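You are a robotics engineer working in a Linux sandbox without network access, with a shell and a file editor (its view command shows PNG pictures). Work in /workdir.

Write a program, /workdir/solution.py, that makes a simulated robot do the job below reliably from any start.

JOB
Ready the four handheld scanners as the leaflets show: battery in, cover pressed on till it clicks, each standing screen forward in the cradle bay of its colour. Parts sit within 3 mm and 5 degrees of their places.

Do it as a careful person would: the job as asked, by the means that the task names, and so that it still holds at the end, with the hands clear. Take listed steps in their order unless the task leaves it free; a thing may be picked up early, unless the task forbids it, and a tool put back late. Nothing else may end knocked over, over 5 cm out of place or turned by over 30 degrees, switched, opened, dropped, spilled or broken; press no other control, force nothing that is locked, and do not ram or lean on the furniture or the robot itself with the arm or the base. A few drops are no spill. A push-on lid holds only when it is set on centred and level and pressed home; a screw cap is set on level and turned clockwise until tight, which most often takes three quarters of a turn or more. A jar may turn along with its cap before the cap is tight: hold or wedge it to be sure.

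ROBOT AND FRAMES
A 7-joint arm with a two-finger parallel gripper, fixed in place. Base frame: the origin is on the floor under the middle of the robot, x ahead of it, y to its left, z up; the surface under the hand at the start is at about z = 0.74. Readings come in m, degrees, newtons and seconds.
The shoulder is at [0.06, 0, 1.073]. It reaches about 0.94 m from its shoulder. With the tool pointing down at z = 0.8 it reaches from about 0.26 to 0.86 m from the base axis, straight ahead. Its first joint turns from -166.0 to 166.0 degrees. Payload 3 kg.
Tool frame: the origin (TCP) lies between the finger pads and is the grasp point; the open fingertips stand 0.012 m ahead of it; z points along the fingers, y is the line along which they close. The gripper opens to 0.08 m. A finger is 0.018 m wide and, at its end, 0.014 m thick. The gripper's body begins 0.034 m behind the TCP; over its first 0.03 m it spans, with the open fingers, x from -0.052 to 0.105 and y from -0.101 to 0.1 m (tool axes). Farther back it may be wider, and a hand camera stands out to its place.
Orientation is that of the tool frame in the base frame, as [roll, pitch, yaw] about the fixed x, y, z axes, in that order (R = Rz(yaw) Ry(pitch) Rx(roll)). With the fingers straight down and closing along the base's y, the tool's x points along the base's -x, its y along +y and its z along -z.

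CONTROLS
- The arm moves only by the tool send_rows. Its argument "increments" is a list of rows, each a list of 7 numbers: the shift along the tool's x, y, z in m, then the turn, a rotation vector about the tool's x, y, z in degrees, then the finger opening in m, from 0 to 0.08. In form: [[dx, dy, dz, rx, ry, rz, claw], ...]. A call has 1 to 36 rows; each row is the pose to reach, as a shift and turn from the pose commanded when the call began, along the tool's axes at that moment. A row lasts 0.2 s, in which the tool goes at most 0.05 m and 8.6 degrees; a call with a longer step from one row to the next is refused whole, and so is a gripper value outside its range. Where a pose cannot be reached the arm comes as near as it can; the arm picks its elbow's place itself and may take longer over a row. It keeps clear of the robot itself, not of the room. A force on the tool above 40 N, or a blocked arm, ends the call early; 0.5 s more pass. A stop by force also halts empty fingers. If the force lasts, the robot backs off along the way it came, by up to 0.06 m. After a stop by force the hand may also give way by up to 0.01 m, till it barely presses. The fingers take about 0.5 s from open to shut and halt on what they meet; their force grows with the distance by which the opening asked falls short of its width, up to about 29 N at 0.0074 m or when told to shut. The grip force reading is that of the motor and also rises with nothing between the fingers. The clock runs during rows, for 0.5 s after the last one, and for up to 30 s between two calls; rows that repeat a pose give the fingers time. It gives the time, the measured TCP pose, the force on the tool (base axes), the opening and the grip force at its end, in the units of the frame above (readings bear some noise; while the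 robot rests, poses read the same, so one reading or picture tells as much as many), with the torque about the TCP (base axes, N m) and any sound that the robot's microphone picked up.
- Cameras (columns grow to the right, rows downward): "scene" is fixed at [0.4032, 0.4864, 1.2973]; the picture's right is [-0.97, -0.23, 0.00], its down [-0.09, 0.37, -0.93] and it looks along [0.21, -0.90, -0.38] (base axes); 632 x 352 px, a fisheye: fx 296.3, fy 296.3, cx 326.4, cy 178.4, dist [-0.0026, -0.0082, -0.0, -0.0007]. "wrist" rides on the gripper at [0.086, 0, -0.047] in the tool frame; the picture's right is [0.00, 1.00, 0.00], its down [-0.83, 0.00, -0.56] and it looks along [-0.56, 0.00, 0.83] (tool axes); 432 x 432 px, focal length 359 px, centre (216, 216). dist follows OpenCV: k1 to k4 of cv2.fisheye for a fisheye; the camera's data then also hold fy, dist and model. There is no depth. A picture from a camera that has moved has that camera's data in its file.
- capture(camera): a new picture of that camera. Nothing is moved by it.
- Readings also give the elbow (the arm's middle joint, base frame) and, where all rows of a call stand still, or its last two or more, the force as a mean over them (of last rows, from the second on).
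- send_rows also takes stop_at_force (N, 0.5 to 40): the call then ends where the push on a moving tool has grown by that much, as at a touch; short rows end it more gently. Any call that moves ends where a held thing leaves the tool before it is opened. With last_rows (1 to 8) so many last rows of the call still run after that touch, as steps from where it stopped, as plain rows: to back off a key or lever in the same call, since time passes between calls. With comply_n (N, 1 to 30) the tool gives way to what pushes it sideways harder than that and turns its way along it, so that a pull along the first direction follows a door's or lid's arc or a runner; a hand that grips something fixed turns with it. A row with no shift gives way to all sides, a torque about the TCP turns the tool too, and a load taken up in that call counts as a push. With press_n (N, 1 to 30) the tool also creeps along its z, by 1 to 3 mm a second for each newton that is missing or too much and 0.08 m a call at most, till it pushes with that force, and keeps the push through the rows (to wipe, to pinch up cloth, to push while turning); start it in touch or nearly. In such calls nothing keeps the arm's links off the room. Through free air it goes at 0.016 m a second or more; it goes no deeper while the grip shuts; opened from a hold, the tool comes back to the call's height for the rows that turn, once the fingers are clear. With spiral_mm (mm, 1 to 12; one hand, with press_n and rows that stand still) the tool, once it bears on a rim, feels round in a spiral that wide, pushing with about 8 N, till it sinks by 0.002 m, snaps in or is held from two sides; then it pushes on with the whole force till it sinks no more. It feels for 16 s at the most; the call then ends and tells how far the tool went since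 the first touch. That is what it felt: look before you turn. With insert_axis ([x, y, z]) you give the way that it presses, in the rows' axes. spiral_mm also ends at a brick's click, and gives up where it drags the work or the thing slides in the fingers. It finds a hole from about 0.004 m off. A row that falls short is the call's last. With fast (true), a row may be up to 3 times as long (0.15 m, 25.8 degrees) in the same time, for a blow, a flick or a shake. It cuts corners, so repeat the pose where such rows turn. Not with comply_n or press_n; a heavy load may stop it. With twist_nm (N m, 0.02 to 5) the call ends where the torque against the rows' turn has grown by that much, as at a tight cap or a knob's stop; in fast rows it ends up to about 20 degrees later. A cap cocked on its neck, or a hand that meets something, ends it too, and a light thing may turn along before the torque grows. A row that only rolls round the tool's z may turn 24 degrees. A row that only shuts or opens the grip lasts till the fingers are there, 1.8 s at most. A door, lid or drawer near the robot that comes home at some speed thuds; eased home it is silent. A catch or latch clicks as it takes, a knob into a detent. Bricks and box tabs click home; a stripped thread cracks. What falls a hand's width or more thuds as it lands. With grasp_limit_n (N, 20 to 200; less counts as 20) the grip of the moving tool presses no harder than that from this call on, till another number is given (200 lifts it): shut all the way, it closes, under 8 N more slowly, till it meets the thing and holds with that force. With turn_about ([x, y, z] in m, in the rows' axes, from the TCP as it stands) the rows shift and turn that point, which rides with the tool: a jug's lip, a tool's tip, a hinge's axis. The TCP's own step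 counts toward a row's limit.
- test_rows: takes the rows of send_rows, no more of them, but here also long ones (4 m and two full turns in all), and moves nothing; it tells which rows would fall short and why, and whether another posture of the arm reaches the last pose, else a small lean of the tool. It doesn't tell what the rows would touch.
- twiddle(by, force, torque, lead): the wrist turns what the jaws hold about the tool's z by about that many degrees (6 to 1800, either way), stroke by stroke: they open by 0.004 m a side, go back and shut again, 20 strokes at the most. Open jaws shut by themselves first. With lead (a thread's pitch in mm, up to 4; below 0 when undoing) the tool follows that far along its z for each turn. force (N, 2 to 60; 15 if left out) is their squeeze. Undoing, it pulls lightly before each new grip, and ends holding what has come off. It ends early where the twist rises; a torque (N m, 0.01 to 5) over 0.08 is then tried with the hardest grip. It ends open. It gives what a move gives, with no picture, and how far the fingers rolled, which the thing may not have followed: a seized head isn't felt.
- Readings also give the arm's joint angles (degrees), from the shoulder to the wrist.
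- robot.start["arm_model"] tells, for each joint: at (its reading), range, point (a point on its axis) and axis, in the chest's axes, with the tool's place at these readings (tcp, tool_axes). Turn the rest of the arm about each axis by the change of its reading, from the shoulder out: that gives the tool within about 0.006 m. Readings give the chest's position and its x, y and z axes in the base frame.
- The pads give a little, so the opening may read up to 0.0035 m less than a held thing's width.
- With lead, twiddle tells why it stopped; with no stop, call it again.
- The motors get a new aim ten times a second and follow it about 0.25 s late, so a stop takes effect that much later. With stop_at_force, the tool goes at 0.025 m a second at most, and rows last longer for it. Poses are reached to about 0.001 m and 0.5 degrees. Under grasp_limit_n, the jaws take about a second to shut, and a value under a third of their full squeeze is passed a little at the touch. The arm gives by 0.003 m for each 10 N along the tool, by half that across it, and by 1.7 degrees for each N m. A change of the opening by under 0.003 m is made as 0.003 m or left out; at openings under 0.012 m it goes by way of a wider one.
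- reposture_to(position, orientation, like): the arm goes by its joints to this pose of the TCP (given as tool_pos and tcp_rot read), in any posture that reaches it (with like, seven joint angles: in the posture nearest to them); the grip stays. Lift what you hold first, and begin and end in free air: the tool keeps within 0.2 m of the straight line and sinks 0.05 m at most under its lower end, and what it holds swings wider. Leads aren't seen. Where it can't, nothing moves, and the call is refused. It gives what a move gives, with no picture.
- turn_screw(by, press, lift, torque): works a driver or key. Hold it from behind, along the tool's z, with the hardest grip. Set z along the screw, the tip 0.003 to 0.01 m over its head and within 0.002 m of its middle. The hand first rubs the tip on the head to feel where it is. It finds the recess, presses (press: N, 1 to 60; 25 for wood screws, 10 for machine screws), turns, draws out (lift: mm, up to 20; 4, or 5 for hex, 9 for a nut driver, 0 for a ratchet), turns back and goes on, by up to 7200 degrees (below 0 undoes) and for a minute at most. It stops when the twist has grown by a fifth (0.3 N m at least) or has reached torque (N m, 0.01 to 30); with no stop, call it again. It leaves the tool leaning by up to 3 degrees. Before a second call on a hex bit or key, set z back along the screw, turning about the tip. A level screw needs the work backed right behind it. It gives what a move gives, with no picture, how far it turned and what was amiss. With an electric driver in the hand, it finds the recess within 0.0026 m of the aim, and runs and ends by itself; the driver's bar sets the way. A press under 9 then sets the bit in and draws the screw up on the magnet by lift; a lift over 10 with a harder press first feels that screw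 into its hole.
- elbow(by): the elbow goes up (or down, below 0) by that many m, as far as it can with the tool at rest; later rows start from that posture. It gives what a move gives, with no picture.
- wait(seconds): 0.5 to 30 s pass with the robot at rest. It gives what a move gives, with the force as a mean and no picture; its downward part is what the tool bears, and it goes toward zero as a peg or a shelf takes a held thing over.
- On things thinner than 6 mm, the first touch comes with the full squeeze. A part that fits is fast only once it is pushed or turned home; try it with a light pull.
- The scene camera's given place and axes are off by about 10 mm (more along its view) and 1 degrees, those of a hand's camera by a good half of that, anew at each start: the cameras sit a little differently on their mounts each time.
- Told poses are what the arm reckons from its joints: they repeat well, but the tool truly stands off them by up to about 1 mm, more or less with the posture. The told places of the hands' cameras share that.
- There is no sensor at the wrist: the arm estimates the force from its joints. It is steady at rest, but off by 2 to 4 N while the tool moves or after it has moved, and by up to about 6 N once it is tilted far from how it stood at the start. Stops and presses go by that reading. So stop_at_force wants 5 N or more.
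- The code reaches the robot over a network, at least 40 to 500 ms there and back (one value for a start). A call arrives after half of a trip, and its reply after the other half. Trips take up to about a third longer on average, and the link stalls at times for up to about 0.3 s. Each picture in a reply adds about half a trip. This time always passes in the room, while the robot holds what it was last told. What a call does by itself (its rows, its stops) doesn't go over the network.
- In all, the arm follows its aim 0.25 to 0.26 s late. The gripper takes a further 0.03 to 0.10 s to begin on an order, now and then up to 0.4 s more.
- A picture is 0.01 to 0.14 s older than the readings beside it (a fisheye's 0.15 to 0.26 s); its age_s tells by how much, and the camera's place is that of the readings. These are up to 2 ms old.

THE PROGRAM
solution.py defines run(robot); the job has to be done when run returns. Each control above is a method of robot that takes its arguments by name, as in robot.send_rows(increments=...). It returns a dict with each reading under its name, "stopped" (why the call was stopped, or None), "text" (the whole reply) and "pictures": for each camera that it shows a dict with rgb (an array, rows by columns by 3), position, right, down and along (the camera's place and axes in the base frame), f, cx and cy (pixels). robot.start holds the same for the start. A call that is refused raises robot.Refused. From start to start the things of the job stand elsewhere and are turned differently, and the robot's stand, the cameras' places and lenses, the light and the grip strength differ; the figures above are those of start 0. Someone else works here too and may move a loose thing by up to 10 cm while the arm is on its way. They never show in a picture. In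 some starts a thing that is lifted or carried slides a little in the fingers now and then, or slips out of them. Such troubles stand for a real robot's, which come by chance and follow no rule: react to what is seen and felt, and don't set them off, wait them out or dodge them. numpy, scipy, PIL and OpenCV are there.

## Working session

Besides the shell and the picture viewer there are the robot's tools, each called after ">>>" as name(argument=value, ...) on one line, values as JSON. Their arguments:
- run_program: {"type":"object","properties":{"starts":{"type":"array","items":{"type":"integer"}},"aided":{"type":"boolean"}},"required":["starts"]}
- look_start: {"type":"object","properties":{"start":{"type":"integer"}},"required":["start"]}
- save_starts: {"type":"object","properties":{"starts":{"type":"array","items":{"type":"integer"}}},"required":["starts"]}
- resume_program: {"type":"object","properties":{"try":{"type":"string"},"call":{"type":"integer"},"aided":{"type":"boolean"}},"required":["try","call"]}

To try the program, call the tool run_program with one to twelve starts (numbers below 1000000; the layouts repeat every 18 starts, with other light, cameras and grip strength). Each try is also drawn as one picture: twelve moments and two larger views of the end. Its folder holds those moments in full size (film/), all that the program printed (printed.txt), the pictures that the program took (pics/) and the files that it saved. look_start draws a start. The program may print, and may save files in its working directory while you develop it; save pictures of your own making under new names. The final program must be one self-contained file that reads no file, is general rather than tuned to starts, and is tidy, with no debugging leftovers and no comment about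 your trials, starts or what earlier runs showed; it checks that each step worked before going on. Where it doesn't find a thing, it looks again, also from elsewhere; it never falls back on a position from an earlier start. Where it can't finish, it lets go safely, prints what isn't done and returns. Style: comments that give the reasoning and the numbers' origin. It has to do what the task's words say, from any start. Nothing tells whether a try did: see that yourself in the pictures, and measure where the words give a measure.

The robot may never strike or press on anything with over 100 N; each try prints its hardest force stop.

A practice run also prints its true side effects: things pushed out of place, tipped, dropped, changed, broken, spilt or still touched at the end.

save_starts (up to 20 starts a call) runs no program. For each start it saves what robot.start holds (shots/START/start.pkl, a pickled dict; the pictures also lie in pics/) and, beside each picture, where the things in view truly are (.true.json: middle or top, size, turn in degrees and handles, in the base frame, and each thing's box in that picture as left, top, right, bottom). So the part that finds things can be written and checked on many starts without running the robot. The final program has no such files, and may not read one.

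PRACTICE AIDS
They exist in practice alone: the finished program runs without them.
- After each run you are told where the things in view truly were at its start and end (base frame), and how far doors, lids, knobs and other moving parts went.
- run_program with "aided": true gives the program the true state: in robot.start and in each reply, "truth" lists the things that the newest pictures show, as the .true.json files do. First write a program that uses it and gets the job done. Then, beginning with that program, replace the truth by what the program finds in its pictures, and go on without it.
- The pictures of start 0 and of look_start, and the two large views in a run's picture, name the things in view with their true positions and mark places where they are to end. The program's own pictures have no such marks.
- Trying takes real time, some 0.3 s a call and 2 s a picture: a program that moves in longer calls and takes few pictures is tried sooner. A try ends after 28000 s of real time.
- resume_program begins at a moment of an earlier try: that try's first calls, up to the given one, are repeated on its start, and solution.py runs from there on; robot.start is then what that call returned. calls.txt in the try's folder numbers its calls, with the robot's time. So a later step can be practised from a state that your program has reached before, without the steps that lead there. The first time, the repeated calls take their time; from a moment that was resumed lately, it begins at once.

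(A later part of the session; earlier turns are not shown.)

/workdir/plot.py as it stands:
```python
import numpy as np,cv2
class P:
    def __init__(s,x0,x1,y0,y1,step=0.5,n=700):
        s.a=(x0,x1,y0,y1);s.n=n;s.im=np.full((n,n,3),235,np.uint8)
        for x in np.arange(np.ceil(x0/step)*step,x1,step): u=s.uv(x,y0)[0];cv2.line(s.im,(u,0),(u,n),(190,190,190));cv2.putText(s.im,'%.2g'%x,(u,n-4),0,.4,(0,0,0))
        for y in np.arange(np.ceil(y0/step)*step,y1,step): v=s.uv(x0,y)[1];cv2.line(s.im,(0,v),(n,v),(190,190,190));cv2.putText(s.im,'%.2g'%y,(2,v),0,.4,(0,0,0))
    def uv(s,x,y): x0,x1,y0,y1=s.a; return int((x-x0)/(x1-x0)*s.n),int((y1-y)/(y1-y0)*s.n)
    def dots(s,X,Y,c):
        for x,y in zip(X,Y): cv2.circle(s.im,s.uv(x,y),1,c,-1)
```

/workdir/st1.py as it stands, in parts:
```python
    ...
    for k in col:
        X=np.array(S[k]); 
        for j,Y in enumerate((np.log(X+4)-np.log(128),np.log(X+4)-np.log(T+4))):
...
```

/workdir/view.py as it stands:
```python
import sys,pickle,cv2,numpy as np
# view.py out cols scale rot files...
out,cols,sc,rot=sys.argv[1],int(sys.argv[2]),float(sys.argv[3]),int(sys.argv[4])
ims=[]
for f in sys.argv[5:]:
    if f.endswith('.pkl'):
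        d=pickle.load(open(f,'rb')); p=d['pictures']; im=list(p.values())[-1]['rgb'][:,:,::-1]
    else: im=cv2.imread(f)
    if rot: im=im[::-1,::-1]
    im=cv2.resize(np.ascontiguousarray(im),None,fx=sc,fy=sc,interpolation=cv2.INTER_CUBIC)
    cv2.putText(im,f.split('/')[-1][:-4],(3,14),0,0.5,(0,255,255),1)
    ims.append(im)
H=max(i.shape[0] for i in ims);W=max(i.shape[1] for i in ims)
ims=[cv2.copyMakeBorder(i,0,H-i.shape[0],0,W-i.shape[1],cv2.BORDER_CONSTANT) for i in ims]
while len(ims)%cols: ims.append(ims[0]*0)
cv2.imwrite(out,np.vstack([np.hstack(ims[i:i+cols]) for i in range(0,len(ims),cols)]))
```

View /workdir/tmp/a.png

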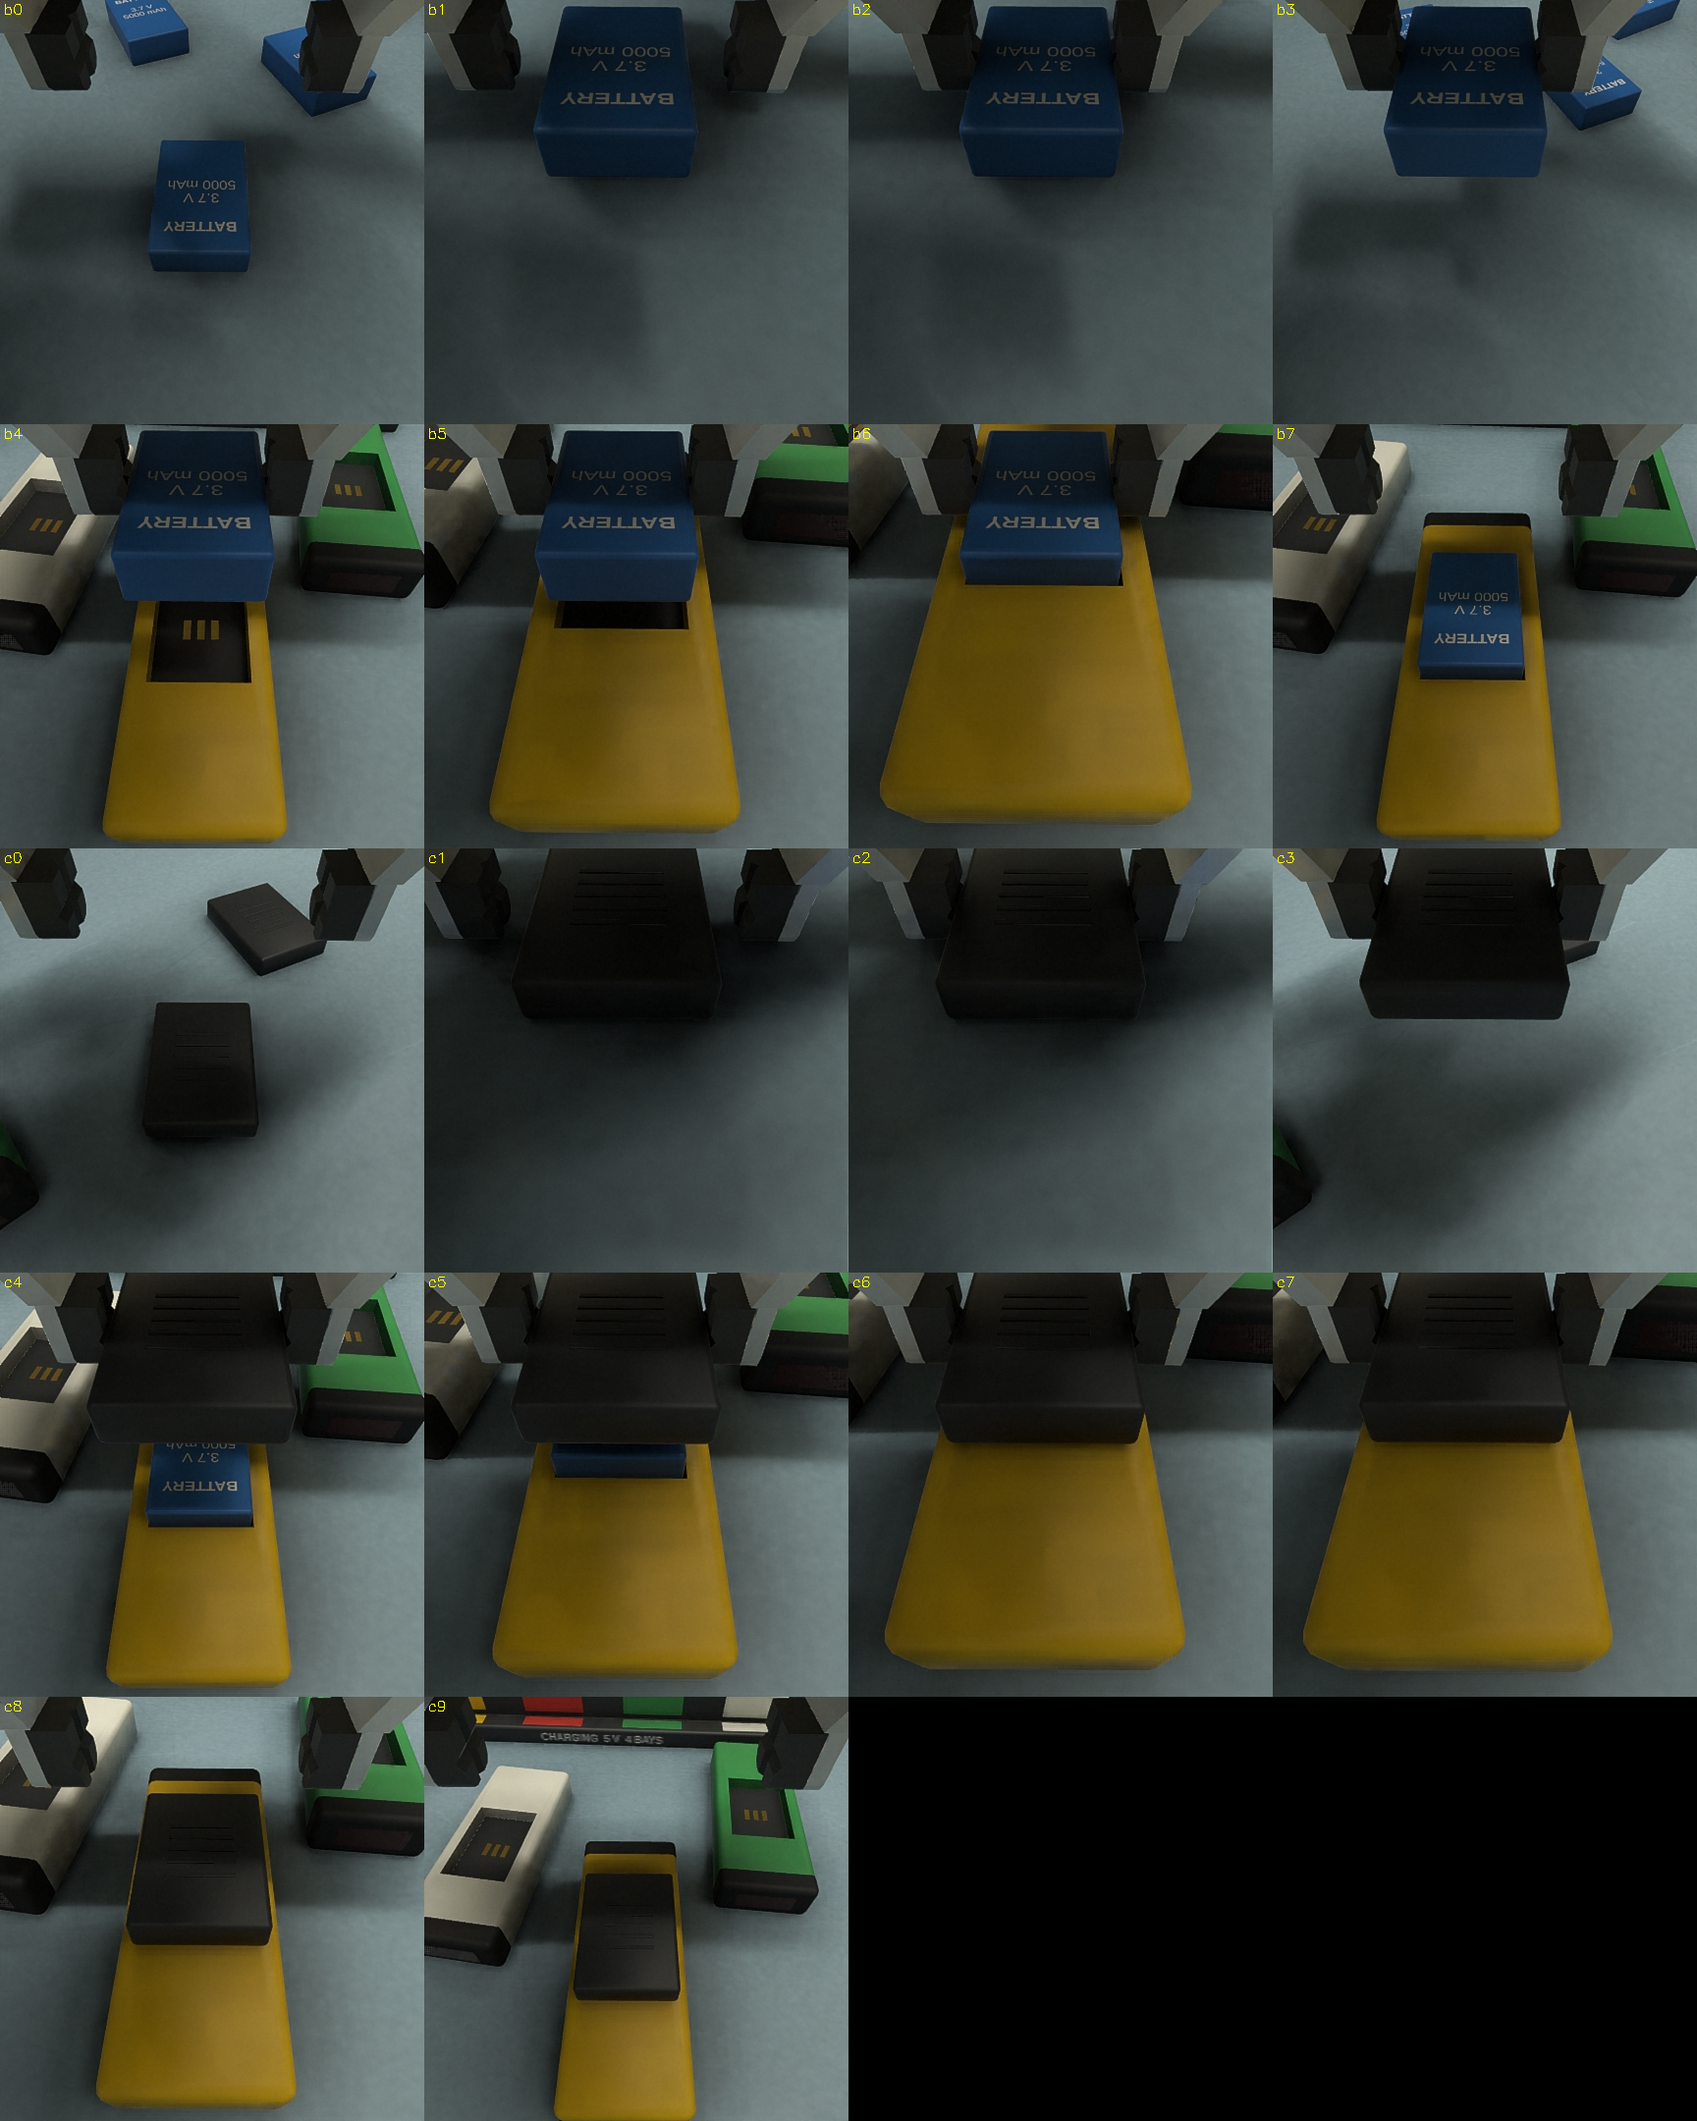

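```bash
cd /workdir && sed -i 's/X=np.array(S\[k\]); /X=np.array(S[k]).reshape(-1,3); (len(X) or print("none",k))/' st1.py && python3 st1.py && python3 -c "
import cv2;im=cv2.imread('tmp/a.png');cv2.imwrite('tmp/a.png',cv2.resize(im,None,fx=.8,fy=.8,interpolation=cv2.INTER_AREA))"
```

```text
18 [115. 132. 141.] [-0.14  0.06] [[141, 161, 170], [118, 137, 146], [106, 124, 132]]
19 [ 97. 121. 140.] [-0.22  0.15] [[107, 133, 153], [94, 118, 137], [93, 116, 135]]
20 [115. 137. 149.] [-0.18  0.08] [[119, 143, 151], [131, 156, 165], [109, 130, 142]]
21 [128. 150. 156.] [-0.16  0.04] [[138, 161, 169], [137, 161, 168], [126, 151, 158]]
22 [130. 157. 163.] [-0.19  0.04] [[167, 197, 205], [145, 174, 180], [118, 144, 150]]
none red
23 [133. 156. 156.] [-0.16  0.  ] [[140, 165, 170], [143, 169, 162], [141, 157, 142]]
24 [ 90. 111. 121.] [-0.21  0.08] [[89, 109, 120], [86, 106, 115], [86, 105, 115]]
25 [ 91. 104. 109.] [-0.14  0.05] [[91, 105, 109], [92, 107, 112], [84, 91, 95]]
26 [107. 128. 141.] [-0.18  0.09] [[125, 148, 161], [116, 139, 153], [119, 140, 153]]
27 [136. 154. 162.] [-0.12  0.05] [[156, 174, 183], [145, 161, 169], [145, 162, 171]]
28 [83. 93. 94.] [-0.12  0.01] [[94, 105, 109], [90, 100, 102], [81, 90, 92]]
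29 [ 89. 104. 103.] [-0.16 -0.01] [[105, 121, 124], [103, 120, 120], [72, 87, 84]]
30 [ 98. 115. 120.] [-0.16  0.04] [[117, 137, 141], [122, 143, 147], [86, 99, 103]]
31 [114. 144. 154.] [-0.23  0.07] [[135, 167, 177], [128, 161, 170], [104, 130, 138]]
32 [109. 133. 145.] [-0.2   0.09] [[104, 125, 136], [120, 145, 156], [124, 149, 160]]
33 [ 98. 113. 115.] [-0.14  0.01] [[110, 128, 131], [106, 115, 118], [93, 105, 100]]
34 [110. 129. 135.] [-0.16  0.04] [[114, 135, 140], [117, 139, 144], [110, 130, 136]]
35 [116. 146. 163.] [-0.23  0.11] [[140, 173, 193], [125, 156, 174], [115, 142, 157]]
```

View /workdir/tmp/a.png

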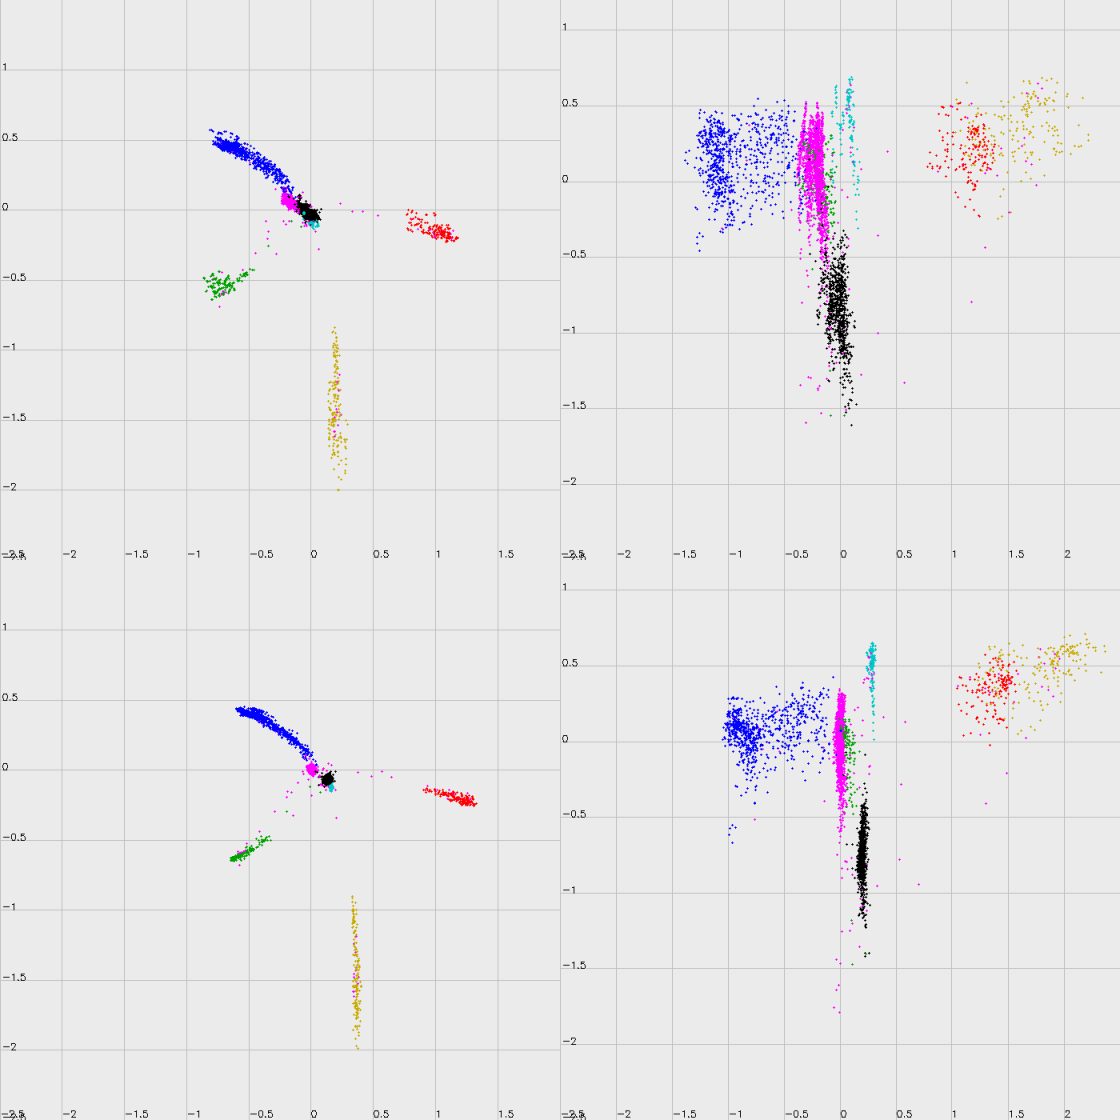

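```bash
cd /workdir && python3 view.py tmp/b.png 4 0.8 1 runs/008_start23/v0[0-6]0.pkl runs/009_start29/v0[0-6]0.pkl runs/009_start34/v0[68]0.pkl runs/009_start34/v1[02]0.pkl;  python3 -c "
import pickle,glob
for f in sorted(glob.glob('runs/008_start23/v*.pkl')): print([(t['name'][:7],t['centre']) for t in pickle.load(open(f,'rb'))['truth'] if 'red' in t['name']])"
```

```text
[('red han', [0.332, 0.577, 0.752])]
[('red han', [0.332, 0.577, 0.752])]
[('red han', [0.332, 0.577, 0.752])]
[('red han', [0.332, 0.577, 0.752])]
[('red han', [0.332, 0.577, 0.752])]
[('red han', [0.332, 0.577, 0.752])]
[('red han', [0.332, 0.577, 0.752])]
[('red han', [0.332, 0.577, 0.752])]
```

View /workdir/tmp/b.png

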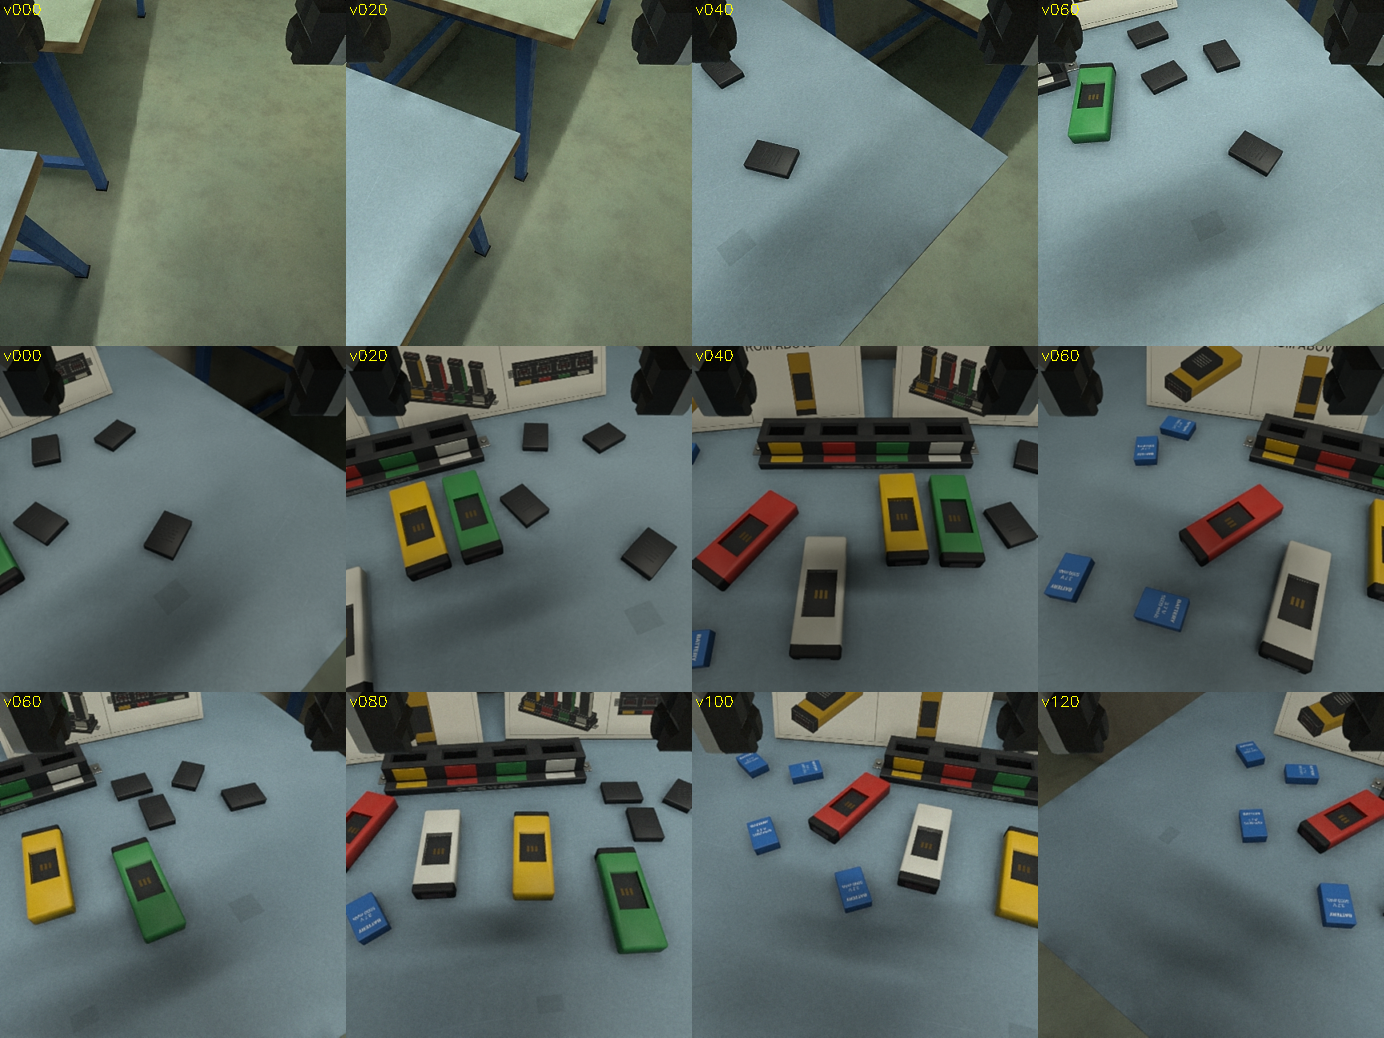

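```bash
cd /workdir && cut -c1-330 runs/008_start23/printed.txt | tail -8; python3 view.py tmp/b.png 4 0.7 1 runs/008_start23/v080.pkl runs/008_start23/v1*.pkl; grep -l "stopped\|reach" runs/008*/printed.txt
```

```text
(no output)
```

View /workdir/tmp/b.png

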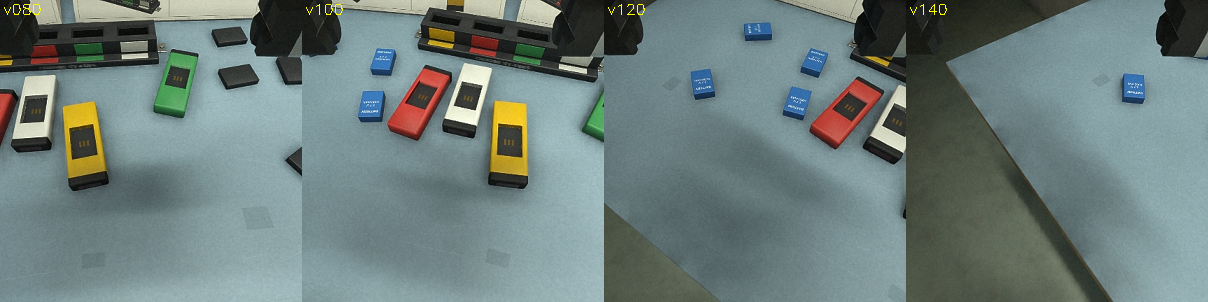

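```bash
cd /workdir && python3 view.py tmp/b.png 4 0.7 1 runs/008_start22/v0[68]0.pkl runs/008_start22/v1[02]0.pkl; python3 -c "
import pickle,glob
for f in sorted(glob.glob('runs/008_start22/v*.pkl')): print([(t['name'][:3],t['centre'][:2]) for t in pickle.load(open(f,'rb'))['truth'] if 'scan' in t['name']])"
```

```text
[('yel', [0.543, 0.414]), ('red', [0.38, 0.738]), ('gre', [0.713, 0.323]), ('whi', [0.433, 0.524])]
[('yel', [0.543, 0.414]), ('red', [0.38, 0.738]), ('gre', [0.713, 0.323]), ('whi', [0.433, 0.524])]
[('yel', [0.543, 0.414]), ('red', [0.38, 0.738]), ('gre', [0.713, 0.323]), ('whi', [0.433, 0.524])]
[('yel', [0.543, 0.414]), ('red', [0.38, 0.738]), ('gre', [0.713, 0.323]), ('whi', [0.433, 0.524])]
[('yel', [0.543, 0.414]), ('red', [0.38, 0.738]), ('gre', [0.713, 0.323]), ('whi', [0.433, 0.524])]
[('yel', [0.543, 0.414]), ('red', [0.38, 0.738]), ('gre', [0.713, 0.323]), ('whi', [0.433, 0.524])]
[('yel', [0.543, 0.414]), ('red', [0.38, 0.738]), ('gre', [0.713, 0.323]), ('whi', [0.433, 0.524])]
[('yel', [0.543, 0.414]), ('red', [0.38, 0.738]), ('gre', [0.713, 0.323]), ('whi', [0.433, 0.524])]
```

View /workdir/tmp/b.png

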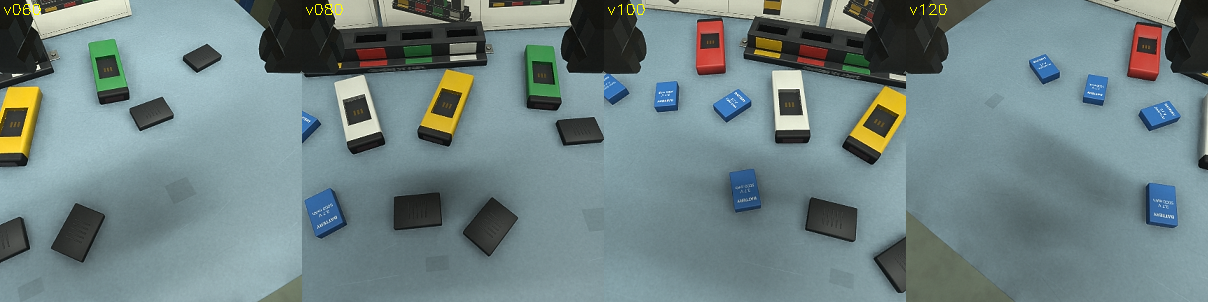

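```bash
cd /workdir && python3 view.py tmp/b.png 4 1 1 runs/007_start0/d0.pkl runs/007_start0/d31.pkl runs/007_start0/d32.pkl runs/007_start0/e[0-4].pkl; grep -o "q \[[^]]*\]" runs/007_start0/printed.txt | head -12 | tr '\n' ' '; python3 -c "
import pickle
d=pickle.load(open('shots/0/start.pkl','rb')); print(d['arm_model']); print(d.keys())"
```

```text
q [-66  -9  68 148  14  36 -10] q [-55 -11  61 157  30  16 -21] q [-38  -6  50 159  53   0 -41] q [-73 -25  87 153  98  15 -74] q [-73 -25  87 153  98  15 -74] q [-81 -35  82 144  45  53 -32] q [-16  38  44  95 -29  60  37] q [ -4  56  38  61 -32  74  30] q [ -4  56  38  60 -32  74  30] q [ -3  59  36  62 -32  70  30] q [ -3  59  36  62 -32  70  30] q [ -5  53  38  66 -30  71  31] {'at': [2.52, -26.94, 0.03, 151.52, 0.0, 55.41, 2.57], 'range': [[-164.0, 164.0], [-99.0, 99.0], [-164.0, 164.0], [6.0, 174.0], [-164.0, 164.0], [-33.0, 179.0], [-209.0, 119.0]], 'point': [[0.06, 0.0, 0.0], [0.06, 0.0, 0.0], [-0.083, -0.0063, 0.2817], [-0.0095, -0.003, 0.3191], [0.3531, 0.013, 0.1691], [0.3531, 0.013, 0.1691], [0.441, 0.0169, 0.0621]], 'axis': [[0.0, 0.0, 1.0], [-0.0439, 0.999, 0.0], [-0.4526, -0.0199, 0.8915], [-0.0443, 0.999, -0.0002], [0.8226, 0.0363, -0.5675], [-0.0443, 0.999, -0.0003], [0.0002, -0.0003, -1.0]], 'slides': [False, False, False, False, False, False, False], 'tcp': [0.441, 0.0169, -0.0379], 'tool_axes': [[-1.0, 0.0005, -0.0002], [0.0005, 1.0, -0.0003], [0.0002, -0.0003, -1.0]]}
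dict_keys(['stopped', 'text', 'time', 'tool_pos', 'tcp_rot', 'wrist_force', 'moment', 'opening', 'finger_force', 'joint angles', 'elbow', 'chest position', 'chest axes', 'pictures', 'arm_model'])
```

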